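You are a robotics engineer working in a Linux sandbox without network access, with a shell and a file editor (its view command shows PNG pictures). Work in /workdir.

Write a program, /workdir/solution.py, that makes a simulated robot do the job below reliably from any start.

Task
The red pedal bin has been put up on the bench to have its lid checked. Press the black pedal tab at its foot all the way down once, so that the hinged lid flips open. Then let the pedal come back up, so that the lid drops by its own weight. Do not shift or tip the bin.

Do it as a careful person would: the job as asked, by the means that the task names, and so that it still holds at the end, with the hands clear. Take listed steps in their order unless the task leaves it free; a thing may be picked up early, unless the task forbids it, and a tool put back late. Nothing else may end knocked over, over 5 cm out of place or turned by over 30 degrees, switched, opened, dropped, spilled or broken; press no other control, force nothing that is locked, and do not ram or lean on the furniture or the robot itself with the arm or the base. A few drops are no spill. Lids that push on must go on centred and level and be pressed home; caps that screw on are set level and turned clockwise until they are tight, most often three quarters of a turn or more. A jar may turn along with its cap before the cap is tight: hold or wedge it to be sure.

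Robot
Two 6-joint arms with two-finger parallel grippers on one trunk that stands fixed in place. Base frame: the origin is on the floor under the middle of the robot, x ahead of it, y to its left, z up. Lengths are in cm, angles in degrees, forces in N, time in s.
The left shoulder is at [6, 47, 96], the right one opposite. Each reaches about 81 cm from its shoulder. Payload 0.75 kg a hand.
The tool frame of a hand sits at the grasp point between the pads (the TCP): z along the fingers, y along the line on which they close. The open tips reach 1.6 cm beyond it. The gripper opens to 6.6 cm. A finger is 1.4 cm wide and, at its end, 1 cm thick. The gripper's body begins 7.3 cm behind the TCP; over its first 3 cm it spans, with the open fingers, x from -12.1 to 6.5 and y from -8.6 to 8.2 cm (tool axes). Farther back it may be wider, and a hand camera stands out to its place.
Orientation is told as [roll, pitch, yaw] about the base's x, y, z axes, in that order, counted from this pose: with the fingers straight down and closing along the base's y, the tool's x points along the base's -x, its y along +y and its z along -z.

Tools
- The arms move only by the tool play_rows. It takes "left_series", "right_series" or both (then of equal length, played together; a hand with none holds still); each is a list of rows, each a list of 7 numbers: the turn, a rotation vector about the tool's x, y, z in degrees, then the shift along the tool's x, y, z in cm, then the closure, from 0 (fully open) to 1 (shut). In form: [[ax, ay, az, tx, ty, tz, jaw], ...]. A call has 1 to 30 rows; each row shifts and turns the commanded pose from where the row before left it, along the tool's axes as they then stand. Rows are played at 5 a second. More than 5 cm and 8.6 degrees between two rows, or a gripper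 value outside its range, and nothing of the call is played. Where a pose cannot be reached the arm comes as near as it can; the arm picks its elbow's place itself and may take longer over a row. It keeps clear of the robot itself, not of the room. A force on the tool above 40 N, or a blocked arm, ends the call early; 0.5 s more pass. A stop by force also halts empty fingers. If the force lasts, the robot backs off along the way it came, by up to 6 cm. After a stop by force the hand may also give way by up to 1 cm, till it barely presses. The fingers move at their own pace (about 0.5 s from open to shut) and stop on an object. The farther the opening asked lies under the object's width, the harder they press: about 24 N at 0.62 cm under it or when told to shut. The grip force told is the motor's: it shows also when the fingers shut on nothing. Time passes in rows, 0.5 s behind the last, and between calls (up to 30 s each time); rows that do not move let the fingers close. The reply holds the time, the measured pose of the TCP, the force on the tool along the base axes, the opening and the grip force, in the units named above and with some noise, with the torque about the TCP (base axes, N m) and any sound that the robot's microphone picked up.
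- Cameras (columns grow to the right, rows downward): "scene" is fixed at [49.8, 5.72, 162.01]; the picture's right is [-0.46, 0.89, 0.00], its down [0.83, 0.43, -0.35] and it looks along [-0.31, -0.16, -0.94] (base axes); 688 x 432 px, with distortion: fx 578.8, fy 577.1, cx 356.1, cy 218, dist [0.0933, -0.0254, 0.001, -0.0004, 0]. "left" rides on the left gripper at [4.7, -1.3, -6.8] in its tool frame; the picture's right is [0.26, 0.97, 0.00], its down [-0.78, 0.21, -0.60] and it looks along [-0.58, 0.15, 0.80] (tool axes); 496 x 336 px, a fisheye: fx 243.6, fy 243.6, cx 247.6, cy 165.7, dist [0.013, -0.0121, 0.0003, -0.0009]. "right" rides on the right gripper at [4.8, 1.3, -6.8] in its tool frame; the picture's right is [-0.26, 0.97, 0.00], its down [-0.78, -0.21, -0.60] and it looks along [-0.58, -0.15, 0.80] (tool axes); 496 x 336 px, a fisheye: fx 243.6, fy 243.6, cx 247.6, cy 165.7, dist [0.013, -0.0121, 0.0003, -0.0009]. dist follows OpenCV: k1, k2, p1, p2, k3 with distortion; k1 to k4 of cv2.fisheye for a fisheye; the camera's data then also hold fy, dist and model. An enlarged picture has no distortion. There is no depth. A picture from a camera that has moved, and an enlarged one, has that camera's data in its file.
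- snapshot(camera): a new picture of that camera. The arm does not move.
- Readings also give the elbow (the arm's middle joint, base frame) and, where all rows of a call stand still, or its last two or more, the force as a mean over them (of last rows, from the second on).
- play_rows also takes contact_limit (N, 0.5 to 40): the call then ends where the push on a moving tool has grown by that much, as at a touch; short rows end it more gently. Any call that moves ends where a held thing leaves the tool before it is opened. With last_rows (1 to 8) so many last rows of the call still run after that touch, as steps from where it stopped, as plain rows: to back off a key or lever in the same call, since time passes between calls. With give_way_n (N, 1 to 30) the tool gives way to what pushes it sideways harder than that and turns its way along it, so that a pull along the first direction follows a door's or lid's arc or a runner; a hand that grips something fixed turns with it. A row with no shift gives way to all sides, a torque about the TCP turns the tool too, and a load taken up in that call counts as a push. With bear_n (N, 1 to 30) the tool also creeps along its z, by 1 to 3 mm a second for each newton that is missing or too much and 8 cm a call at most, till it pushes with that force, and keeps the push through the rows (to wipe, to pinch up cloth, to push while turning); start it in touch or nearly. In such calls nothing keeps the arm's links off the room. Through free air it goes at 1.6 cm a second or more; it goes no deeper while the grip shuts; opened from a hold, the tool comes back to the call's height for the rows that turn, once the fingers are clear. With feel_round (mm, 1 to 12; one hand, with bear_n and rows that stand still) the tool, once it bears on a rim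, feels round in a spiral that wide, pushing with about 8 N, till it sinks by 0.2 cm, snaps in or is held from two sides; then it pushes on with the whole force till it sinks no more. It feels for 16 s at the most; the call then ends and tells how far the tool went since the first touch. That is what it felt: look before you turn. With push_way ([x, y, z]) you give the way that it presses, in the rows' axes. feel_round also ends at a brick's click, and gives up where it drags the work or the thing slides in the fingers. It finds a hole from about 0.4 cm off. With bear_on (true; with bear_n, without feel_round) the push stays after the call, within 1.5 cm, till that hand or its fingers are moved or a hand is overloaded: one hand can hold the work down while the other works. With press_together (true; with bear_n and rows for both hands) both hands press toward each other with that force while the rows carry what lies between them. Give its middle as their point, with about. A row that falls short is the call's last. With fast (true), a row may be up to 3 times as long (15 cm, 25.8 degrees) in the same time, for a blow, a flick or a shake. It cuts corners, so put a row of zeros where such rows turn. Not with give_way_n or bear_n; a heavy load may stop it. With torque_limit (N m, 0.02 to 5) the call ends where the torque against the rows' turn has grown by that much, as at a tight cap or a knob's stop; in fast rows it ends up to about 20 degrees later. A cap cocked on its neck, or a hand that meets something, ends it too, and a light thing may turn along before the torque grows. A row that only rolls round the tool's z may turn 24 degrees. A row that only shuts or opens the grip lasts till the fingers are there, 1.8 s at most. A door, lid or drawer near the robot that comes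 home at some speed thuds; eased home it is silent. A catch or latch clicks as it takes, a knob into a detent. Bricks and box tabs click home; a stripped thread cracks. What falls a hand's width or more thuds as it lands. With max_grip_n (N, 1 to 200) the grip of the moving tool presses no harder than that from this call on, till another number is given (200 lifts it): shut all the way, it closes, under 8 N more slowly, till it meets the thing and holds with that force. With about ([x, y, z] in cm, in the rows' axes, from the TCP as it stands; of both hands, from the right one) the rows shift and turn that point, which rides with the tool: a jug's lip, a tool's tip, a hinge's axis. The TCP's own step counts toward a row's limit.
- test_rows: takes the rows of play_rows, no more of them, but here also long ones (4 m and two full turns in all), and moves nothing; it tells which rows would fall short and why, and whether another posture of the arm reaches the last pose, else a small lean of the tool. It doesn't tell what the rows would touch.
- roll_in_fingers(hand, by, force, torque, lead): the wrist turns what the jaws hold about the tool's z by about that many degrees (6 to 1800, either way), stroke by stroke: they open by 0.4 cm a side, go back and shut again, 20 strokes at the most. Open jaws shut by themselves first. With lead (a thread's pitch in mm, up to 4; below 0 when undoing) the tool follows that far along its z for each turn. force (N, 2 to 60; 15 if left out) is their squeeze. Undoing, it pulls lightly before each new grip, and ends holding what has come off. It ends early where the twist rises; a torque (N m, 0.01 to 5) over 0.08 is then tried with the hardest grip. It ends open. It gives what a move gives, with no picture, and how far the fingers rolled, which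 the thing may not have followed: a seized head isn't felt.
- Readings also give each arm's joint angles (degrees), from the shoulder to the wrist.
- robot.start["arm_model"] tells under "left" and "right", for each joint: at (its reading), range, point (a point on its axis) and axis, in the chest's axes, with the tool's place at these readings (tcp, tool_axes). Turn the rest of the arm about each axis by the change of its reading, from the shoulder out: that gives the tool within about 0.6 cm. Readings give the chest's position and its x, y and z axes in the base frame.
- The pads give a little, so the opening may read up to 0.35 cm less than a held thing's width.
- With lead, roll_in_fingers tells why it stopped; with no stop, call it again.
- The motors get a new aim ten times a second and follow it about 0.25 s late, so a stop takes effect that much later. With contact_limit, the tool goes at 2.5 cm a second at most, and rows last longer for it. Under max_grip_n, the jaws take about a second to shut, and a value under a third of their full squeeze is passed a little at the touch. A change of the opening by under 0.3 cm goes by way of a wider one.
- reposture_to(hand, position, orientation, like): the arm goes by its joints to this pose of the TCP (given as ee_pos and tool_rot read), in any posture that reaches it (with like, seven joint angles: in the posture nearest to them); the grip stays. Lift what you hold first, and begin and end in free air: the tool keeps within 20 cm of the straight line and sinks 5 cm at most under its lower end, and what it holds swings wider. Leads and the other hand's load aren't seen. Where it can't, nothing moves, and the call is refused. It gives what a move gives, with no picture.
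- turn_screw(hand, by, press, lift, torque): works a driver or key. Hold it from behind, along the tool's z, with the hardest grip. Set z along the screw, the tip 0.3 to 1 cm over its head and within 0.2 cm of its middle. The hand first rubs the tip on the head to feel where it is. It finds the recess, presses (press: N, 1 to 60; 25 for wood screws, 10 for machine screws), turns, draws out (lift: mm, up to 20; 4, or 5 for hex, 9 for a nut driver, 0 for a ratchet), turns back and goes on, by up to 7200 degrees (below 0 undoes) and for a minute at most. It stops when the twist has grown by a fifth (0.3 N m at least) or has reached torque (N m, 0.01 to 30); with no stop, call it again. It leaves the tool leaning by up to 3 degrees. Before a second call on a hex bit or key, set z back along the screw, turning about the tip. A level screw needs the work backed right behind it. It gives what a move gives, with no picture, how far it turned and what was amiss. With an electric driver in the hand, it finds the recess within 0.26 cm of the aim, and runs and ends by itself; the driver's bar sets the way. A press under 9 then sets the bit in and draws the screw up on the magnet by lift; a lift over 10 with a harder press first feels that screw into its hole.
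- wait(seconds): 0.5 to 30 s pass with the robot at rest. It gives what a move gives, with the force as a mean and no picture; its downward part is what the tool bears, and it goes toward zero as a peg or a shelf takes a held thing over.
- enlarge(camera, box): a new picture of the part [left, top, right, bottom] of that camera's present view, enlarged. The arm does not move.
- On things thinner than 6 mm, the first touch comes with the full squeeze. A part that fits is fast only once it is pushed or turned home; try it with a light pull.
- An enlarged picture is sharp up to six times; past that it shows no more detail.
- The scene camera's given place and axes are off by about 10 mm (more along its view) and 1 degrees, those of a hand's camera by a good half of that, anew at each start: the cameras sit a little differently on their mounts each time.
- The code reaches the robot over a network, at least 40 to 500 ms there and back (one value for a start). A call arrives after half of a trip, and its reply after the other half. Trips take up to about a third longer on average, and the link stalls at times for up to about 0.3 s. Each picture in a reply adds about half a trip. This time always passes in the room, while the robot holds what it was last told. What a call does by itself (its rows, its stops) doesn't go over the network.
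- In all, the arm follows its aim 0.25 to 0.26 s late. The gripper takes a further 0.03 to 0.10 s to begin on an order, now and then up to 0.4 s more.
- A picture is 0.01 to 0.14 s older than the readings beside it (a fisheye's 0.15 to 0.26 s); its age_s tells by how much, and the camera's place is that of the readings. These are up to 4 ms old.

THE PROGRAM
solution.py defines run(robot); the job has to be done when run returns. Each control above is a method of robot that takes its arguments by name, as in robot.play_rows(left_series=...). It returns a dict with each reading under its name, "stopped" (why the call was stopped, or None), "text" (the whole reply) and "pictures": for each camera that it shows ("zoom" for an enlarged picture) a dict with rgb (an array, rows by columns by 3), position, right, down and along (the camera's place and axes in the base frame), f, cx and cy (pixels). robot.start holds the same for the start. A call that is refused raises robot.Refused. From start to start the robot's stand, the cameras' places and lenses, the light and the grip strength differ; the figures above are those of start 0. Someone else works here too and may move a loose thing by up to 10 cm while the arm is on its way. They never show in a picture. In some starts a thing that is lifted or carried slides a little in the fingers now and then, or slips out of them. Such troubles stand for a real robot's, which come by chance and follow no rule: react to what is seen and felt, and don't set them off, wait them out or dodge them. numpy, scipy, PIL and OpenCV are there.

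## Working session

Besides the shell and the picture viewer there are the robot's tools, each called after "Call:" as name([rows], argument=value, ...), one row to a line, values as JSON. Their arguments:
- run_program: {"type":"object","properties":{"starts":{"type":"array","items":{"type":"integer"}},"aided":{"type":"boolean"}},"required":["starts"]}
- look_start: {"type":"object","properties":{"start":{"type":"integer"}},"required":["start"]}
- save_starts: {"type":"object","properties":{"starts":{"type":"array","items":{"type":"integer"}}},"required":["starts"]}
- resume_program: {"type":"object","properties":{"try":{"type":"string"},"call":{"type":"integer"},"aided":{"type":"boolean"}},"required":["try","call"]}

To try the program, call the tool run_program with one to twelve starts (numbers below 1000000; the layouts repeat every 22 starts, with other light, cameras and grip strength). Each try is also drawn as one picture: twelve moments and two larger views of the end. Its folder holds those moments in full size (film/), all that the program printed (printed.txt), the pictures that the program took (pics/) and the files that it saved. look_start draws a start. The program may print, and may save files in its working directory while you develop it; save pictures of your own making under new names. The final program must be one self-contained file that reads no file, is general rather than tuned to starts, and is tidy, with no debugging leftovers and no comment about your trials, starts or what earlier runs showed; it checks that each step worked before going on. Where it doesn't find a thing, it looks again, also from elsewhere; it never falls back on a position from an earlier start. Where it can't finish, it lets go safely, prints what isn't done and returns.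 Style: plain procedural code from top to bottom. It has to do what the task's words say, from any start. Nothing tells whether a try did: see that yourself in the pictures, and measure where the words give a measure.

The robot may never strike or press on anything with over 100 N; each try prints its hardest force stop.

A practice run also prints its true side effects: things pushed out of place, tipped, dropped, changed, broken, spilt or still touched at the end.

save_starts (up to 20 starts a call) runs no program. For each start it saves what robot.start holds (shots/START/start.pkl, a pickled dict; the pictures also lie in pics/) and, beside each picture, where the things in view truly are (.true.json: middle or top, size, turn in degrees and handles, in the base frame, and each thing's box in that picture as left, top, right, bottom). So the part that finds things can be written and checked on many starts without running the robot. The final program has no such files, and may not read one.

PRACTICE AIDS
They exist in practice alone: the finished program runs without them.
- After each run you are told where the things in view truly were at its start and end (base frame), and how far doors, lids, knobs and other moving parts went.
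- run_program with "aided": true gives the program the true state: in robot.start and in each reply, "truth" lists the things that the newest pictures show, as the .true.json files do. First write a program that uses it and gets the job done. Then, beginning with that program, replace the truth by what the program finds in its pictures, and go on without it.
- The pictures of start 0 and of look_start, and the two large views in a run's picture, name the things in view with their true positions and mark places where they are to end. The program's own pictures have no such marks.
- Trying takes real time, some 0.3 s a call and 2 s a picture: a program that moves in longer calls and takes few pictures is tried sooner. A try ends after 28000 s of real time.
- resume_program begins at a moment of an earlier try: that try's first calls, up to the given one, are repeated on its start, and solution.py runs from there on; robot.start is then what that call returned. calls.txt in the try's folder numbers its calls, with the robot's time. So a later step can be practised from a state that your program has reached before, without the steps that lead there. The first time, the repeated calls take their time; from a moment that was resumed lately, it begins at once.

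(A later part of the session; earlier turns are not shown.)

View /workdir/runs/004_start1/film.png

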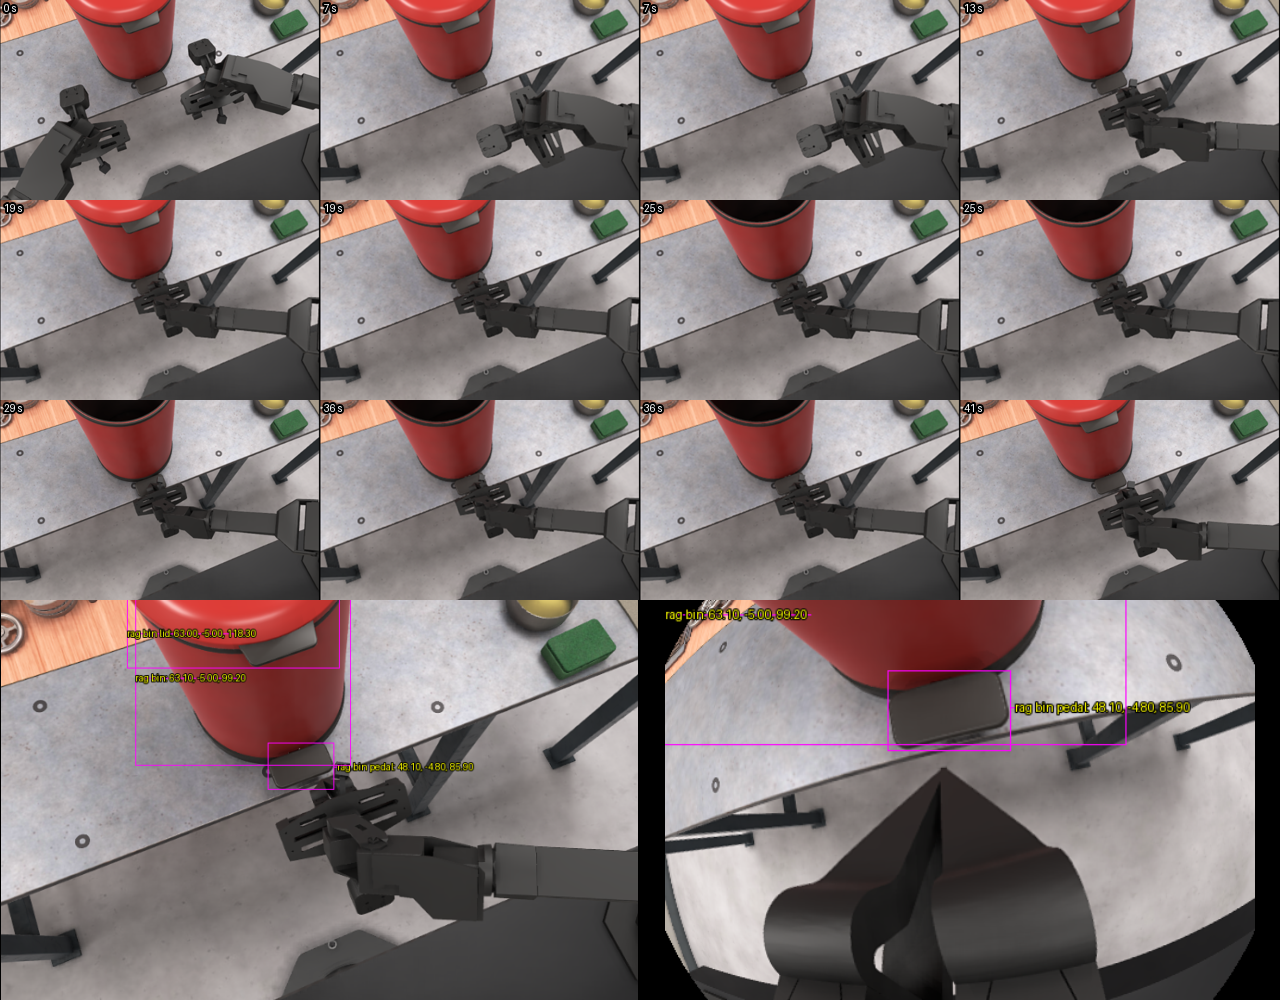

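View /workdir/runs/004_start1/pics/020_left.png

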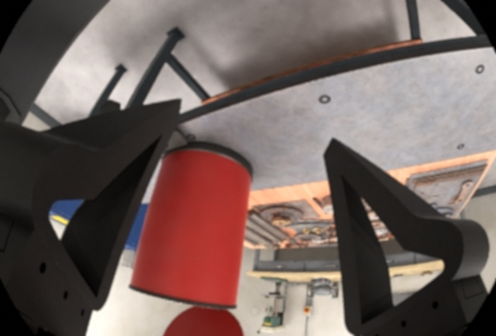

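View /workdir/runs/004_start1/pics/021_scene.png

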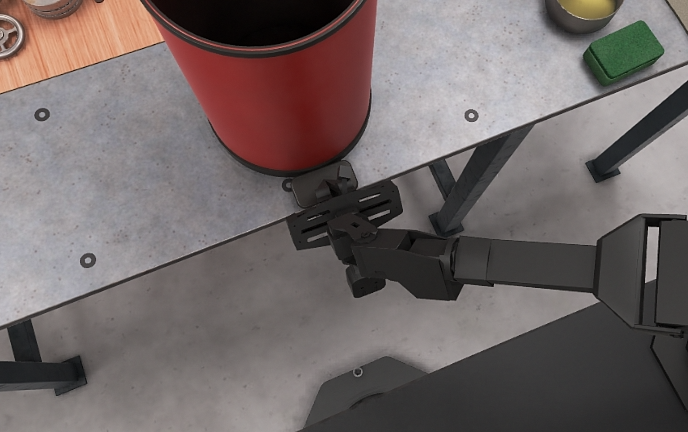

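```bash
cd /workdir; cat > solution.py <<'E'
import numpy as np, pickle
from scipy.spatial.transform import Rotation as Rot
np.set_printoptions(precision=2,suppress=True,linewidth=250)
R0=np.diag([-1.,1,-1])
def rot(a,d): return Rot.from_euler(a,d,degrees=True).as_matrix()
def pose(r,h): return np.array(r[h+'_ee_pos'],float), rot('xyz',r[h+'_tool_rot'])@R0
def ori(tilt,roll,yaw=0): return rot('z',yaw)@rot('y',-tilt)@rot('z',roll)@R0
def rows(a,b,jaw,step=3.,n=None):
    rv=Rot.from_matrix(a[1].T@b[1]).as_rotvec()
    n=n or int(max(1,np.ceil(np.linalg.norm(b[0]-a[0])/step),np.ceil(np.degrees(np.linalg.norm(rv))/8)))
    out=[];R=a[1]
    for i in range(n):
        out.append([float(v) for v in [*np.degrees(rv/n),*(R.T@(b[0]-a[0])/n),jaw]]);R=R@Rot.from_rotvec(rv/n).as_matrix()
    return out
def run(robot):
    r=robot.start
    T={t['name']:t for t in r['truth']}
    cmd={h:pose(r,h) for h in ('left','right')}
    log=[('start',r,dict(cmd))]
    def show(r,h,tag):
        p,R=pose(r,h)
        tr={t['name']:t for t in r.get('truth',[])}
        print(tag,'t',r['clock'],'p',p,'err',p-cmd[h][0],'F',r[h+'_force'],r['stopped'],[(k[7:],v.get('now',v.get('yaw')),v['centre']) for k,v in tr.items() if 'bin' in k],'THUD' if 'thud' in r['text'] else '')
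        log.append((tag,r,dict(cmd)))
    def go(h,p,R,jaw=1,step=3.,tag='',**k):
        rs=rows(cmd[h],(np.array(p,float),R),jaw,step)
        r=robot.play_rows(**{h+'_series':rs},**k)
        cmd[h]=(np.array(p,float),R);show(r,h,tag);return r
    def snap(c,tag):
        r=robot.snapshot(camera=c);log.append((tag,r,dict(cmd)));return r
    def pedal(r): return np.array([t for t in r['truth'] if 'pedal' in t['name']][0]['handles'][0])
    ped=pedal(r)
    W,O,s=('right','left',-1) if ped[1]<-1 else ('left','right',1)
    yaw=[0,22,44][int(abs(r['left_ee_pos'][0])*100)%3]*-s
    print('worker',W,'yaw',yaw)
    b=ped+[15.3,0,0]
    az=np.degrees(np.arctan2(b[1]+s*34,b[0]-26))
    go(O,cmd[O][0]+[-4,-s*8,2],ori(0,0),0,tag='obs back')
    go(O,[30,-s*32,112],ori(45,0,az+9*s),0,tag='obs')
    go(W,[26,s*14,106],ori(0,0),tag='back')
    go(W,[26,s*12,106],ori(0,-s*90),tag='roll')
    go(W,[28,s*8,106],ori(20,180,yaw),tag='roll')
    R=ori(40,180,yaw);f=rot('z',yaw)[:,0]
    go(W,ped-10*f+[0,0,17],R,tag='view');ped=pedal(snap(W,'view1'));snap(O,'obs0')
    go(W,ped-4*f+[0,0,9],R,tag='hover');ped=pedal(snap(W,'view2'))
    tip=ped-1.6*R[:,2]+[-.3,0,.45]
    go(W,tip+[0,0,2.5],R,tag='hover2');snap(W,'view3')
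    rad=tip-[6,47*s,0];rad[2]=0;rad/=np.linalg.norm(rad)
    r=go(W,tip+[0,0,1],R,step=.4,tag='hover3')
    e0=pose(r,W)[0][2]-cmd[W][0][2];e=0;zs=[]
    for dz in np.arange(.5,-8,-.5):
        r=go(W,tip+[0,0,dz]-.27*rad*e,R,step=.25,tag='dz%g'%dz)
        z=pose(r,W)[0][2];e=z-cmd[W][0][2]-e0;zs.append(z)
        if r['stopped']: print(r['text']);break
        if z<tip[2]-1.5 and zs[-2]-z<.1: break
    snap(O,'obs1');snap(W,'down');snap('scene','scene1')
    go(W,tip+[0,0,dz+2.5],R,step=.25,tag='unload')
    go(W,tip+[0,0,3.5],R,step=.25,tag='up')
    go(W,ped-10*f+[0,0,17],R,tag='view');snap(O,'obs2')
    pickle.dump(log,open('log.pkl','wb'))
E
```

```text
(no output)
```

Call:
run_program(starts=[0,2,3,4,5,6,7,8,9,10,11,12], aided=true)

```text
start 0: the program ran to its end; ended at 46 s after 33 calls; force stops 0; side effects: none; picture: runs/005_start0/film.png
truly, at the start (base frame, cm): rag bin pedal middle [43.0, -5.0, 85.9], turned to -0.0 degrees (shut 0.0, open 6.0); rag bin middle [58.0, -5.0, 99.2], turned -90.0 degrees; rag bin lid middle [57.9, -5.0, 118.3], turned to -0.0 degrees (shut 0.0, open 94.0)
truly, at the end (base frame, cm): rag bin pedal middle [43.0, -5.0, 85.9], turned to -0.0 degrees (shut 0.0, open 6.0); rag bin middle [58.0, -5.0, 99.2], turned -90.0 degrees; rag bin lid middle [57.9, -5.0, 118.3], turned to -0.0 degrees (shut 0.0, open 94.0)
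truly, parts that move: rag bin pedal turns from 0 (shut) to 6 (open) degrees: -0 at the start, -0 to 6.5 on the way, -0 at the end; rag bin lid turns from 0 (shut) to 94 (open) degrees: -0 at the start, -0 to 34.3 on the way, -0 at the end
 p [41.59 -5.11 88.21] err [0.14 0.28 0.63] F [0.7, 1.8, 5.5] None [(' pedal', -0.0, [43.0, -5.0, 85.9]), ('', -90.0, [58.0, -5.0, 99.2]), (' lid', -0.0, [57.9, -5.0, 118.3])] 
dz-1 t 23.2 p [41.63 -5.09 88.08] err [0.18 0.29 1.  ] F [1.4, 5.0, 9.3] None [(' pedal', 0.0, [43.0, -5.0, 85.9]), ('', -90.0, [58.0, -5.0, 99.2]), (' lid', -0.0, [57.9, -5.0, 118.3])] 
dz-1.5 t 24.5 p [41.65 -5.08 88.06] err [0.26 0.38 1.48] F [-0.6, 3.3, 13.9] None [(' pedal', 0.0, [43.0, -5.0, 85.9]), ('', -90.0, [58.0, -5.0, 99.2]), (' lid', 0.1, [57.9, -5.0, 118.3])] 
dz-2 t 25.7 p [41.68 -5.05 88.03] err [0.38 0.51 1.95] F [-2.3, 1.2, 16.0] None [(' pedal', 0.1, [43.0, -5.0, 85.9]), ('', -90.0, [58.0, -5.0, 99.2]), (' lid', 0.8, [57.9, -5.0, 118.5])] 
dz-2.5 t 27.0 p [41.66 -5.05 87.88] err [0.44 0.6  2.3 ] F [-0.9, 2.1, 16.8] None [(' pedal', 0.4, [43.0, -5.0, 85.7]), ('', -90.0, [58.0, -5.0, 99.2]), (' lid', 4.3, [58.0, -5.0, 119.3])] 
dz-3 t 28.3 p [41.67 -5.08 87.72] err [0.51 0.64 2.64] F [1.5, 4.1, 17.1] None [(' pedal', 0.8, [43.0, -5.0, 85.6]), ('', -90.0, [58.0, -5.0, 99.2]), (' lid', 8.4, [58.2, -5.0, 120.1])] 
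dz-3.5 t 29.6 p [41.65 -5.06 87.31] err [0.55 0.73 2.73] F [1.3, 3.0, 17.0] None [(' pedal', 1.7, [43.0, -5.0, 85.2]), ('', -90.0, [58.0, -5.0, 99.2]), (' lid', 18.0, [59.0, -5.0, 122.2])] 
dz-4 t 30.9 p [41.66 -5.07 86.64] err [0.58 0.74 2.56] F [2.6, 4.4, 15.1] None [(' pedal', 3.3, [43.0, -5.0, 84.5]), ('', -90.0, [58.0, -5.0, 99.2]), (' lid', 34.3, [60.9, -5.0, 125.2])] 
dz-4.5 t 32.2 p [41.69 -5.06 85.86] err [0.58 0.72 2.28] F [4.8, 6.9, 12.8] None [(' pedal', 5.1, [43.1, -5.0, 83.7]), ('', -90.0, [58.0, -5.0, 99.2])] 
dz-5 t 33.5 p [41.7  -5.08 85.21] err [0.54 0.64 2.13] F [1.5, -0.2, 12.5] None [(' pedal', 6.5, [43.1, -5.0, 83.1]), ('', -90.0, [58.0, -5.0, 99.2])] 
dz-5.5 t 34.8 p [41.72 -5.06 85.18] err [0.53 0.63 2.6 ] F [-3.6, -2.9, 19.3] None [(' pedal', 6.5, [43.1, -5.0, 83.1]), ('', -90.0, [58.0, -5.0, 99.2])] 
unload t 38.4 p [41.52 -5.18 85.19] err [0.07 0.21 0.11] F [0.1, -3.2, 0.1] None [(' pedal', 6.5, [43.1, -5.0, 83.1]), ('', -90.0, [58.0, -5.0, 99.2])] 
up t 44.3 p [41.19 -5.59 89.61] err [-0.26 -0.2  -1.97] F [0.0, -2.7, -9.5] None [(' pedal', -0.0, [43.0, -5.0, 85.9]), ('', -90.0, [58.0, -5.0, 99.2]), (' lid', -0.0, [57.9, -5.0, 118.3])] THUD
view t 46.0 p [ 33.65  -8.54 102.66] err [ 0.22  0.21 -0.74] F [8.1, 15.1, 0.8] None [(' pedal', -0.0, [43.0, -5.0, 85.9]), ('', -90.0, [58.0, -5.0, 99.2]), (' lid', -0.0, [57.9, -5.0, 118.3])]

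start 2: the program crashed; ended at 41 s after 35 calls; force stops 0; side effects: rag bin pedal is still touched; picture: runs/005_start2/film.png
truly, at the start (base frame, cm): rag bin pedal middle [48.0, 0.0, 85.9], turned to -0.0 degrees (shut 0.0, open 6.0); rag bin lid middle [62.9, 0.0, 118.3], turned to -0.0 degrees (shut 0.0, open 94.0); rag bin middle [63.0, 0.0, 99.2], turned -90.0 degrees
truly, at the end (base frame, cm): rag bin pedal middle [48.1, 0.0, 83.1], turned to 6.5 degrees (shut 0.0, open 6.0); rag bin middle [63.0, 0.0, 99.2], turned -90.0 degrees; oiling sponge middle [50.5, -50.0, 83.6]
truly, parts that move: rag bin pedal turns from 0 (shut) to 6 (open) degrees: -0 at the start, -0 to 6.5 on the way, 6.5 at the end; rag bin lid turns from 0 (shut) to 94 (open) degrees: -0 at the start, -0 to 32.4 on the way, 32.4 at the end
]), (' lid', -0.0, [62.9, 0.0, 118.3])] 
dz-3.5 t 28.4 p [46.94  0.28 87.18] err [ 0.52 -0.71  2.6 ] F [3.0, -3.3, 16.4] None [(' pedal', 0.0, [48.0, 0.0, 85.9]), ('', -90.0, [63.0, 0.0, 99.2]), (' lid', 0.3, [62.9, 0.0, 118.4])] 
dz-4 t 29.6 p [46.9   0.26 87.09] err [ 0.57 -0.83  3.01] F [3.3, -4.2, 15.6] None [(' pedal', 0.2, [48.0, 0.0, 85.8]), ('', -90.0, [63.0, 0.0, 99.2]), (' lid', 2.2, [63.0, 0.0, 118.8])] 
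dz-4.5 t 30.7 p [46.95  0.2  87.07] err [ 0.69 -0.97  3.49] F [4.6, -6.2, 18.0] None [(' pedal', 0.3, [48.0, 0.0, 85.8]), ('', -90.0, [63.0, 0.0, 99.2]), (' lid', 2.8, [63.0, 0.0, 118.9])] 
dz-5 t 31.9 p [46.97  0.19 86.92] err [ 0.8  -1.08  3.84] F [5.2, -5.4, 18.5] None [(' pedal', 0.6, [48.0, 0.0, 85.6]), ('', -90.0, [63.0, 0.0, 99.2]), (' lid', 6.5, [63.1, 0.0, 119.7])] 
dz-5.5 t 33.1 p [46.95  0.2  86.48] err [ 0.84 -1.14  3.9 ] F [5.6, -7.1, 18.1] None [(' pedal', 1.6, [48.0, 0.0, 85.2]), ('', -90.0, [63.0, 0.0, 99.2]), (' lid', 16.3, [63.8, 0.0, 121.8])] 
dz-6 t 34.3 p [46.94  0.2  85.84] err [ 0.84 -1.15  3.76] F [6.4, -8.8, 17.3] None [(' pedal', 3.1, [48.0, 0.0, 84.6]), ('', -90.0, [63.0, 0.0, 99.2]), (' lid', 32.4, [65.6, 0.0, 124.9])] 
dz-6.5 t 35.5 p [46.93  0.24 84.99] err [ 0.81 -1.08  3.41] F [5.8, -5.9, 15.1] None [(' pedal', 5.1, [48.1, 0.0, 83.7]), ('', -90.0, [63.0, 0.0, 99.2])] 
dz-7 t 36.7 p [46.89  0.31 84.36] err [ 0.7  -0.94  3.28] F [0.4, 0.4, 18.2] None [(' pedal', 6.5, [48.1, 0.0, 83.1]), ('', -90.0, [63.0, 0.0, 99.2])] 
dz-7.5 t 37.9 p [46.92  0.28 84.36] err [ 0.71 -0.95  3.78] F [-5.0, 7.0, 21.4] None [(' pedal', 6.5, [48.1, 0.0, 83.1]), ('', -90.0, [63.0, 0.0, 99.2])] 
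unload t 41.1 p [46.86  0.31 84.4 ] err [ 0.2  -0.4   1.32] F [-8.4, 11.0, 5.3] None [(' pedal', 6.5, [48.1, 0.0, 83.1]), ('', -90.0, [63.0, 0.0, 99.2])] 
Traceback (most recent call last):
  File "solution.py", line 58, in run
    go(W,tip+[0,0,3.5],R,step=.25,tag='up')
    ~~^^^^^^^^^^^^^^^^^^^^^^^^^^^^^^^^^^^^^
  File "solution.py", line 27, in go
    r=robot.play_rows(**{h+'_series':rs},**k)
Refused: the rows must be a list of 1 to 30 entries

start 3: the program ran to its end; ended at 46 s after 34 calls; force stops 0; side effects: none; picture: runs/005_start3/film.png
truly, at the start (base frame, cm): rag bin pedal middle [43.0, -5.0, 85.9], turned to -0.0 degrees (shut 0.0, open 6.0); rag bin lid middle [57.9, -5.0, 118.3], turned to -0.0 degrees (shut 0.0, open 94.0); rag bin middle [58.0, -5.0, 99.2], turned -90.0 degrees
truly, at the end (base frame, cm): rag bin pedal middle [43.1, -4.9, 85.9], turned to -0.0 degrees (shut 0.0, open 6.0); rag bin middle [58.1, -5.0, 99.2], turned -90.0 degrees; rag bin lid middle [58.0, -5.0, 118.3], turned to -0.0 degrees (shut 0.0, open 94.0)
truly, parts that move: rag bin pedal turns from 0 (shut) to 6 (open) degrees: -0 at the start, -0 to 6.5 on the way, -0 at the end; rag bin lid turns from 0 (shut) to 94 (open) degrees: -0 at the start, -0 to 29.4 on the way, -0 at the end
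57.9, -5.0, 118.3])] 
dz-1 t 22.7 p [41.76 -5.52 88.03] err [0.15 0.25 0.95] F [-0.1, 1.9, 7.5] None [(' pedal', 0.0, [43.0, -5.0, 85.9]), ('', -90.0, [58.0, -5.0, 99.2]), (' lid', -0.0, [57.9, -5.0, 118.3])] 
dz-1.5 t 23.9 p [41.81 -5.43 88.03] err [0.25 0.4  1.45] F [1.1, 2.2, 10.9] None [(' pedal', 0.0, [43.0, -5.0, 85.9]), ('', -90.0, [58.0, -5.0, 99.2]), (' lid', -0.0, [57.9, -5.0, 118.3])] 
dz-2 t 25.1 p [41.87 -5.36 88.01] err [0.4  0.57 1.93] F [-0.7, 1.3, 13.9] None [(' pedal', 0.0, [43.0, -5.0, 85.9]), ('', -90.0, [58.0, -5.0, 99.2]), (' lid', -0.0, [57.9, -5.0, 118.3])] 
dz-2.5 t 26.4 p [41.84 -5.36 87.94] err [0.45 0.67 2.36] F [-0.6, 1.6, 17.2] None [(' pedal', 0.1, [43.0, -5.0, 85.8]), ('', -90.0, [58.0, -5.0, 99.2]), (' lid', 1.5, [57.9, -5.0, 118.6])] 
dz-3 t 27.6 p [41.84 -5.36 87.79] err [0.53 0.76 2.71] F [-1.8, 0.2, 18.2] None [(' pedal', 0.4, [43.0, -5.0, 85.7]), ('', -90.0, [58.0, -5.0, 99.2]), (' lid', 4.6, [58.1, -5.0, 119.3])] 
dz-3.5 t 28.8 p [41.82 -5.34 87.41] err [0.57 0.85 2.83] F [-0.6, 2.6, 17.6] None [(' pedal', 1.4, [43.0, -5.0, 85.3]), ('', -90.0, [58.0, -5.0, 99.2]), (' lid', 14.5, [58.7, -5.0, 121.4])] 
dz-4 t 30.0 p [41.79 -5.33 86.81] err [0.56 0.88 2.73] F [0.5, 3.0, 14.0] None [(' pedal', 2.7, [43.0, -5.0, 84.7]), ('', -90.0, [58.0, -5.0, 99.2]), (' lid', 28.8, [60.1, -5.0, 124.2])] 
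dz-4.5 t 31.2 p [41.82 -5.33 86.13] err [0.57 0.86 2.55] F [1.6, 5.4, 12.2] None [(' pedal', 4.3, [43.1, -5.0, 84.0]), ('', -90.0, [58.0, -5.0, 99.2])] 
dz-5 t 32.4 p [41.82 -5.33 85.37] err [0.54 0.83 2.29] F [1.2, 6.5, 9.7] None [(' pedal', 6.2, [43.1, -5.0, 83.3]), ('', -90.0, [58.0, -5.0, 99.2])] 
dz-5.5 t 33.6 p [41.8  -5.32 85.18] err [0.48 0.78 2.6 ] F [-6.3, -2.3, 17.9] None [(' pedal', 6.5, [43.1, -5.0, 83.1]), ('', -90.0, [58.0, -5.0, 99.2])] 
dz-6 t 34.8 p [41.87 -5.21 85.14] err [0.6  0.96 3.06] F [-8.1, -4.1, 18.8] None [(' pedal', 6.5, [43.2, -4.9, 83.1]), ('', -90.0, [58.1, -5.0, 99.2])] 
unload t 38.3 p [41.78 -5.37 85.22] err [0.12 0.34 0.64] F [0.4, 0.0, 0.4] None [(' pedal', 6.5, [43.2, -4.9, 83.1]), ('', -90.0, [58.1, -5.0, 99.2])] 
up t 44.5 p [41.31 -5.99 89.71] err [-0.35 -0.28 -1.87] F [-0.3, -0.3, -9.1] None [(' pedal', -0.0, [43.1, -4.9, 85.9]), ('', -90.0, [58.1, -5.0, 99.2]), (' lid', -0.0, [58.0, -5.0, 118.3])] THUD
view t 46.1 p [ 35.85 -11.84 102.63] err [ 0.34  0.11 -0.77] F [9.8, 11.3, 1.1] None [(' pedal', -0.0, [43.1, -4.9, 85.9]), ('', -90.0, [58.1, -5.0, 99.2]), (' lid', -0.0, [58.0, -5.0, 118.3])]

start 4: the program ran to its end; ended at 46 s after 33 calls; force stops 0; side effects: none; picture: runs/005_start4/film.png
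truly, at the start (base frame, cm): rag bin pedal middle [48.0, -5.0, 85.9], turned to -0.0 degrees (shut 0.0, open 6.0); rag bin lid middle [62.9, -5.0, 118.3], turned to -0.0 degrees (shut 0.0, open 94.0); rag bin middle [63.0, -5.0, 99.2], turned -90.0 degrees
truly, at the end (base frame, cm): rag bin pedal middle [48.0, -5.0, 85.9], turned to -0.0 degrees (shut 0.0, open 6.0); rag bin middle [63.0, -5.0, 99.2], turned -90.0 degrees; rag bin lid middle [62.9, -5.0, 118.3], turned to -0.0 degrees (shut 0.0, open 94.0)
truly, parts that move: rag bin pedal turns from 0 (shut) to 6 (open) degrees: -0 at the start, -0 to 6.5 on the way, -0 at the end; rag bin lid turns from 0 (shut) to 94 (open) degrees: -0 at the start, -0 to 36.4 on the way, -0 at the end
.43 -4.94 88.07] err [0.07 0.07 0.49] F [0.9, 3.6, 6.0] None [(' pedal', 0.0, [48.0, -5.0, 85.9]), ('', -90.0, [63.0, -5.0, 99.2]), (' lid', -0.0, [62.9, -5.0, 118.3])] 
dz-1 t 23.1 p [46.54 -4.88 88.05] err [0.15 0.1  0.97] F [-3.9, -4.9, 8.8] None [(' pedal', 0.0, [48.0, -5.0, 85.9]), ('', -90.0, [63.0, -5.0, 99.2]), (' lid', -0.0, [62.9, -5.0, 118.3])] 
dz-1.5 t 24.3 p [46.68 -4.77 88.07] err [0.38 0.3  1.49] F [-1.0, 1.2, 12.3] None [(' pedal', 0.0, [48.0, -5.0, 85.9]), ('', -90.0, [63.0, -5.0, 99.2]), (' lid', -0.0, [62.9, -5.0, 118.3])] 
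dz-2 t 25.6 p [46.65 -4.76 87.95] err [0.45 0.42 1.87] F [1.8, 5.9, 15.4] None [(' pedal', 0.2, [48.0, -5.0, 85.8]), ('', -90.0, [63.0, -5.0, 99.2]), (' lid', 1.8, [62.9, -5.0, 118.7])] 
dz-2.5 t 26.9 p [46.67 -4.78 87.87] err [0.54 0.47 2.29] F [-0.9, 1.7, 16.9] None [(' pedal', 0.4, [48.0, -5.0, 85.7]), ('', -90.0, [63.0, -5.0, 99.2]), (' lid', 3.8, [63.0, -5.0, 119.2])] 
dz-3 t 28.1 p [46.63 -4.78 87.59] err [0.58 0.55 2.51] F [3.8, 5.7, 15.9] None [(' pedal', 1.0, [48.0, -5.0, 85.5]), ('', -90.0, [63.0, -5.0, 99.2]), (' lid', 10.6, [63.4, -5.0, 120.6])] 
dz-3.5 t 29.4 p [46.65 -4.81 87.23] err [0.64 0.56 2.65] F [0.8, 5.1, 17.6] None [(' pedal', 1.8, [48.0, -5.0, 85.1]), ('', -90.0, [63.0, -5.0, 99.2]), (' lid', 18.7, [64.0, -5.0, 122.3])] 
dz-4 t 30.7 p [46.64 -4.79 86.51] err [0.65 0.61 2.43] F [0.5, 0.1, 14.9] None [(' pedal', 3.5, [48.0, -5.0, 84.4]), ('', -90.0, [63.0, -5.0, 99.2]), (' lid', 36.4, [66.2, -5.0, 125.5])] 
dz-4.5 t 32.0 p [46.7  -4.8  85.87] err [0.67 0.56 2.29] F [6.0, 6.9, 13.2] None [(' pedal', 4.9, [48.1, -5.0, 83.8]), ('', -90.0, [63.0, -5.0, 99.2])] 
dz-5 t 33.3 p [46.71 -4.81 85.17] err [0.66 0.52 2.09] F [-0.7, -1.8, 12.7] None [(' pedal', 6.5, [48.1, -5.0, 83.1]), ('', -90.0, [63.0, -5.0, 99.2])] 
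dz-5.5 t 34.5 p [46.72 -4.8  85.15] err [0.63 0.49 2.57] F [-3.1, -0.2, 17.9] None [(' pedal', 6.5, [48.1, -5.0, 83.1]), ('', -90.0, [63.0, -5.0, 99.2])] 
unload t 38.2 p [46.46 -4.96 85.16] err [0.09 0.04 0.08] F [-2.6, -5.5, 1.2] None [(' pedal', 6.5, [48.1, -5.0, 83.1]), ('', -90.0, [63.0, -5.0, 99.2])] 
up t 44.1 p [46.22 -5.16 89.09] err [-0.15 -0.16 -2.49] F [-0.2, -0.9, -8.7] None [(' pedal', -0.0, [48.0, -5.0, 85.9]), ('', -90.0, [63.0, -5.0, 99.2]), (' lid', -0.0, [62.9, -5.0, 118.3])] THUD
view t 45.8 p [ 37.84  -4.93 101.4 ] err [ 0.14  0.07 -2.  ] F [-0.1, 0.4, -8.4] None [(' pedal', -0.0, [48.0, -5.0, 85.9]), ('', -90.0, [63.0, -5.0, 99.2]), (' lid', -0.0, [62.9, -5.0, 118.3])]

start 5: the program crashed; ended at 43 s after 34 calls; force stops 0; side effects: rag bin pedal is still touched; picture: runs/005_start5/film.png
truly, at the start (base frame, cm): rag bin pedal middle [48.0, 0.0, 85.9], turned to -0.0 degrees (shut 0.0, open 6.0); rag bin lid middle [62.9, 0.0, 118.3], turned to -0.0 degrees (shut 0.0, open 94.0); rag bin middle [63.0, 0.0, 99.2], turned -90.0 degrees
truly, at the end (base frame, cm): rag bin pedal middle [48.1, 0.0, 83.1], turned to 6.5 degrees (shut 0.0, open 6.0); rag bin middle [63.0, 0.0, 99.2], turned -90.0 degrees; oiling sponge middle [50.5, -50.0, 83.6]
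truly, parts that move: rag bin pedal turns from 0 (shut) to 6 (open) degrees: -0 at the start, -0 to 6.5 on the way, 6.5 at the end; rag bin lid turns from 0 (shut) to 94 (open) degrees: -0 at the start, -0 to 34.7 on the way, 34.7 at the end
2]), (' lid', 0.4, [62.9, 0.0, 118.4])] 
dz-3 t 29.3 p [46.98  0.47 87.39] err [ 0.52 -0.48  2.31] F [4.7, -5.3, 15.3] None [(' pedal', 0.1, [48.0, 0.0, 85.8]), ('', -90.0, [63.0, 0.0, 99.2]), (' lid', 1.4, [62.9, 0.0, 118.6])] 
dz-3.5 t 30.5 p [47.    0.5  87.31] err [ 0.62 -0.54  2.73] F [2.7, -0.6, 16.8] None [(' pedal', 0.3, [48.0, 0.0, 85.8]), ('', -90.0, [63.0, 0.0, 99.2]), (' lid', 3.3, [63.0, 0.0, 119.0])] 
dz-4 t 31.8 p [47.09  0.38 87.2 ] err [ 0.79 -0.74  3.12] F [4.0, -4.6, 15.8] None [(' pedal', 0.5, [48.0, 0.0, 85.7]), ('', -90.0, [63.0, 0.0, 99.2]), (' lid', 5.3, [63.1, 0.0, 119.5])] 
dz-4.5 t 33.0 p [47.06  0.35 87.08] err [ 0.83 -0.85  3.5 ] F [5.7, -8.3, 18.2] None [(' pedal', 0.8, [48.0, 0.0, 85.6]), ('', -90.0, [63.0, 0.0, 99.2]), (' lid', 8.5, [63.2, 0.0, 120.2])] 
dz-5 t 34.3 p [47.08  0.38 86.61] err [ 0.92 -0.9   3.53] F [5.5, -7.1, 17.9] None [(' pedal', 1.8, [48.0, 0.0, 85.1]), ('', -90.0, [63.0, 0.0, 99.2]), (' lid', 19.2, [64.1, 0.0, 122.4])] 
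dz-5.5 t 35.5 p [47.09  0.41 85.93] err [ 0.93 -0.88  3.35] F [5.0, -5.6, 16.4] None [(' pedal', 3.3, [48.0, 0.0, 84.5]), ('', -90.0, [63.0, 0.0, 99.2]), (' lid', 34.7, [65.9, 0.0, 125.2])] 
dz-6 t 36.8 p [47.11  0.45 85.05] err [ 0.92 -0.8   2.97] F [6.5, -7.4, 13.5] None [(' pedal', 5.2, [48.1, 0.0, 83.7]), ('', -90.0, [63.0, 0.0, 99.2])] 
dz-6.5 t 38.0 p [47.04  0.54 84.43] err [ 0.78 -0.63  2.85] F [-1.1, 3.1, 15.5] None [(' pedal', 6.5, [48.1, 0.0, 83.1]), ('', -90.0, [63.0, 0.0, 99.2])] 
dz-7 t 39.3 p [47.08  0.51 84.41] err [ 0.8  -0.64  3.33] F [-4.1, 7.9, 21.8] None [(' pedal', 6.5, [48.1, 0.0, 83.1]), ('', -90.0, [63.0, 0.0, 99.2])] 
unload t 42.8 p [46.86  0.48 84.46] err [ 0.2  -0.23  0.88] F [-9.2, 10.8, 4.8] None [(' pedal', 6.5, [48.1, -0.1, 83.1]), ('', -90.0, [63.0, 0.0, 99.2])] 
Traceback (most recent call last):
  File "solution.py", line 58, in run
    go(W,tip+[0,0,3.5],R,step=.25,tag='up')
    ~~^^^^^^^^^^^^^^^^^^^^^^^^^^^^^^^^^^^^^
  File "solution.py", line 27, in go
    r=robot.play_rows(**{h+'_series':rs},**k)
Refused: the rows must be a list of 1 to 30 entries

start 6: the program ran to its end; ended at 55 s after 32 calls; force stops 0; side effects: none; picture: runs/005_start6/film.png
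truly, at the start (base frame, cm): rag bin pedal middle [43.0, -5.0, 85.9], turned to -0.0 degrees (shut 0.0, open 6.0); rag bin middle [58.0, -5.0, 99.2], turned -90.0 degrees; rag bin lid middle [57.9, -5.0, 118.3], turned to -0.0 degrees (shut 0.0, open 94.0); oiling sponge middle [45.5, -55.0, 83.6]; open oil tin middle [56.5, -54.0, 84.0], turned -90.0 degrees
truly, at the end (base frame, cm): rag bin pedal middle [43.0, -5.0, 85.9], turned to -0.0 degrees (shut 0.0, open 6.0); rag bin middle [58.0, -5.0, 99.2], turned -90.0 degrees; rag bin lid middle [57.9, -5.0, 118.3], turned to -0.0 degrees (shut 0.0, open 94.0)
truly, parts that move: rag bin pedal turns from 0 (shut) to 6 (open) degrees: -0 at the start, -0 to 6.5 on the way, -0 at the end; rag bin lid turns from 0 (shut) to 94 (open) degrees: -0 at the start, -0 to 30.5 on the way, -0 at the end
87 -5.51 88.74] err [0.21 0.21 0.66] F [3.3, 3.3, 6.5] None [(' pedal', -0.0, [43.0, -5.0, 85.9]), ('', -90.0, [58.0, -5.0, 99.2]), (' lid', -0.0, [57.9, -5.0, 118.3])] 
dz-0.5 t 27.7 p [41.87 -5.47 88.45] err [0.22 0.25 0.87] F [2.4, 3.4, 9.1] None [(' pedal', 0.0, [43.0, -5.0, 85.9]), ('', -90.0, [58.0, -5.0, 99.2]), (' lid', -0.0, [57.9, -5.0, 118.3])] 
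dz-1 t 29.3 p [41.9  -5.42 88.44] err [0.28 0.34 1.36] F [0.6, 1.6, 11.3] None [(' pedal', 0.0, [43.0, -5.0, 85.9]), ('', -90.0, [58.0, -5.0, 99.2]), (' lid', -0.0, [57.9, -5.0, 118.3])] 
dz-1.5 t 30.8 p [41.95 -5.31 88.41] err [0.42 0.55 1.83] F [-0.3, 0.6, 13.1] None [(' pedal', 0.0, [43.0, -5.0, 85.9]), ('', -90.0, [58.0, -5.0, 99.2]), (' lid', -0.0, [57.9, -5.0, 118.3])] 
dz-2 t 32.4 p [41.9  -5.28 88.32] err [0.45 0.68 2.24] F [0.2, 3.2, 16.2] None [(' pedal', 0.2, [43.0, -5.0, 85.8]), ('', -90.0, [58.0, -5.0, 99.2]), (' lid', 1.7, [57.9, -5.0, 118.7])] 
dz-2.5 t 34.0 p [41.87 -5.26 88.15] err [0.49 0.78 2.57] F [-3.9, -0.5, 18.5] None [(' pedal', 0.6, [43.0, -5.0, 85.6]), ('', -90.0, [58.0, -5.0, 99.2]), (' lid', 6.3, [58.1, -5.0, 119.7])] 
dz-3 t 35.5 p [41.83 -5.24 87.77] err [0.51 0.87 2.69] F [-3.5, 1.9, 17.9] None [(' pedal', 1.5, [43.0, -5.0, 85.3]), ('', -90.0, [58.0, -5.0, 99.2]), (' lid', 15.6, [58.7, -5.0, 121.7])] 
dz-3.5 t 37.2 p [41.81 -5.2  87.17] err [0.51 0.94 2.59] F [-0.6, 3.9, 16.1] None [(' pedal', 2.9, [43.0, -5.0, 84.7]), ('', -90.0, [58.0, -5.0, 99.2]), (' lid', 30.5, [60.4, -5.0, 124.5])] 
dz-4 t 38.8 p [41.76 -5.17 86.53] err [0.45 0.94 2.45] F [2.1, 6.0, 13.5] None [(' pedal', 4.5, [43.1, -5.0, 84.0]), ('', -90.0, [58.0, -5.0, 99.2])] 
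dz-4.5 t 40.3 p [41.76 -5.16 85.65] err [0.42 0.93 2.07] F [-1.1, -0.1, 12.0] None [(' pedal', 6.5, [43.1, -5.0, 83.1]), ('', -90.0, [58.0, -5.0, 99.2])] 
dz-5 t 41.8 p [41.77 -5.13 85.63] err [0.36 0.88 2.55] F [-9.9, -6.1, 18.6] None [(' pedal', 6.5, [43.1, -5.0, 83.1]), ('', -90.0, [58.0, -5.0, 99.2])] 
unload t 46.9 p [41.67 -5.47 85.68] err [0.01 0.24 0.1 ] F [0.1, -0.1, -0.6] None [(' pedal', 6.5, [43.1, -5.0, 83.1]), ('', -90.0, [58.0, -5.0, 99.2])] 
up t 52.7 p [41.46 -6.13 89.56] err [-0.2  -0.42 -2.02] F [-1.0, -2.2, -8.4] None [(' pedal', -0.0, [43.0, -5.0, 85.9]), ('', -90.0, [58.0, -5.0, 99.2]), (' lid', -0.0, [57.9, -5.0, 118.3])] THUD
view t 54.6 p [ 36.   -11.77 102.63] err [ 0.49  0.18 -0.77] F [9.3, 10.7, 0.5] None [(' pedal', -0.0, [43.0, -5.0, 85.9]), ('', -90.0, [58.0, -5.0, 99.2]), (' lid', -0.0, [57.9, -5.0, 118.3])]

start 7: the program ran to its end; ended at 51 s after 33 calls; force stops 0; side effects: none; picture: runs/005_start7/film.png
truly, at the start (base frame, cm): rag bin pedal middle [48.0, -5.0, 85.9], turned to -0.0 degrees (shut 0.0, open 6.0); rag bin lid middle [62.9, -5.0, 118.3], turned to -0.0 degrees (shut 0.0, open 94.0); rag bin middle [63.0, -5.0, 99.2], turned -90.0 degrees
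truly, at the end (base frame, cm): rag bin pedal middle [48.0, -5.0, 85.9], turned to -0.0 degrees (shut 0.0, open 6.0); rag bin middle [63.0, -5.0, 99.2], turned -90.0 degrees; rag bin lid middle [62.9, -5.0, 118.3], turned to -0.0 degrees (shut 0.0, open 94.0)
truly, parts that move: rag bin pedal turns from 0 (shut) to 6 (open) degrees: -0 at the start, -0 to 6.5 on the way, -0 at the end; rag bin lid turns from 0 (shut) to 94 (open) degrees: -0 at the start, -0 to 32.9 on the way, -0 at the end
 p [46.65 -5.54 88.25] err [0.01 0.19 0.67] F [0.3, 1.1, 5.6] None [(' pedal', 0.0, [48.0, -5.0, 85.9]), ('', -90.0, [63.0, -5.0, 99.2]), (' lid', -0.0, [62.9, -5.0, 118.3])] 
dz-1 t 25.7 p [46.76 -5.46 88.23] err [0.1  0.26 1.15] F [0.5, -0.4, 9.5] None [(' pedal', 0.0, [48.0, -5.0, 85.9]), ('', -90.0, [63.0, -5.0, 99.2]), (' lid', -0.0, [62.9, -5.0, 118.3])] 
dz-1.5 t 27.1 p [46.83 -5.39 88.21] err [0.26 0.42 1.63] F [1.0, 2.0, 12.2] None [(' pedal', 0.0, [48.0, -5.0, 85.9]), ('', -90.0, [63.0, -5.0, 99.2]), (' lid', -0.0, [62.9, -5.0, 118.3])] 
dz-2 t 28.4 p [46.86 -5.35 88.18] err [0.39 0.55 2.1 ] F [0.8, 1.9, 16.6] None [(' pedal', 0.0, [48.0, -5.0, 85.9]), ('', -90.0, [63.0, -5.0, 99.2]), (' lid', 0.2, [62.9, -5.0, 118.4])] 
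dz-2.5 t 29.8 p [46.84 -5.35 88.08] err [0.45 0.64 2.5 ] F [2.7, 1.4, 17.7] None [(' pedal', 0.2, [48.0, -5.0, 85.8]), ('', -90.0, [63.0, -5.0, 99.2]), (' lid', 2.6, [63.0, -5.0, 118.9])] 
dz-3 t 31.1 p [46.81 -5.36 87.92] err [0.5  0.71 2.84] F [1.9, 2.5, 18.5] None [(' pedal', 0.6, [48.0, -5.0, 85.6]), ('', -90.0, [63.0, -5.0, 99.2]), (' lid', 6.5, [63.1, -5.0, 119.7])] 
dz-3.5 t 32.5 p [46.79 -5.34 87.53] err [0.54 0.8  2.95] F [1.0, 0.7, 18.0] None [(' pedal', 1.5, [48.0, -5.0, 85.3]), ('', -90.0, [63.0, -5.0, 99.2]), (' lid', 15.6, [63.7, -5.0, 121.7])] 
dz-4 t 33.9 p [46.81 -5.34 86.83] err [0.59 0.82 2.75] F [3.3, 2.9, 17.8] None [(' pedal', 3.1, [48.0, -5.0, 84.6]), ('', -90.0, [63.0, -5.0, 99.2]), (' lid', 32.9, [65.7, -5.0, 124.9])] 
dz-4.5 t 35.3 p [46.82 -5.32 85.98] err [0.56 0.8  2.4 ] F [5.6, 5.3, 13.2] None [(' pedal', 5.1, [48.1, -5.0, 83.7]), ('', -90.0, [63.0, -5.0, 99.2])] 
dz-5 t 36.7 p [46.85 -5.34 85.38] err [0.52 0.71 2.3 ] F [2.2, 2.3, 12.3] None [(' pedal', 6.5, [48.1, -5.0, 83.1]), ('', -90.0, [63.0, -5.0, 99.2])] 
dz-5.5 t 38.1 p [46.87 -5.32 85.36] err [0.52 0.71 2.78] F [-2.3, -3.0, 18.9] None [(' pedal', 6.5, [48.1, -5.0, 83.1]), ('', -90.0, [63.0, -5.0, 99.2])] 
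unload t 42.2 p [46.74 -5.46 85.39] err [0.08 0.25 0.31] F [-0.5, -1.3, 0.9] None [(' pedal', 6.5, [48.1, -5.0, 83.1]), ('', -90.0, [63.0, -5.0, 99.2])] 
up t 48.2 p [46.39 -5.91 89.47] err [-0.27 -0.2  -2.11] F [-1.8, -0.5, -9.7] None [(' pedal', -0.0, [48.0, -5.0, 85.9]), ('', -90.0, [63.0, -5.0, 99.2]), (' lid', -0.0, [62.9, -5.0, 118.3])] THUD
view t 50.0 p [ 40.74 -11.49 102.62] err [ 0.23  0.46 -0.78] F [12.3, 10.4, 1.7] None [(' pedal', -0.0, [48.0, -5.0, 85.9]), ('', -90.0, [63.0, -5.0, 99.2]), (' lid', -0.0, [62.9, -5.0, 118.3])]

start 8: the program ran to its end; ended at 46 s after 35 calls; force stops 0; side effects: none; picture: runs/005_start8/film.png
truly, at the start (base frame, cm): rag bin pedal middle [48.0, 0.0, 85.9], turned to -0.0 degrees (shut 0.0, open 6.0); rag bin lid middle [62.9, 0.0, 118.3], turned to -0.0 degrees (shut 0.0, open 94.0); rag bin middle [63.0, 0.0, 99.2], turned -90.0 degrees
truly, at the end (base frame, cm): rag bin pedal middle [48.1, -0.1, 85.9], turned to -0.0 degrees (shut 0.0, open 6.0); rag bin middle [63.1, 0.0, 99.2], turned -90.0 degrees; rag bin lid middle [62.9, 0.0, 118.3], turned to -0.0 degrees (shut 0.0, open 94.0); oiling sponge middle [50.5, -50.0, 83.6]
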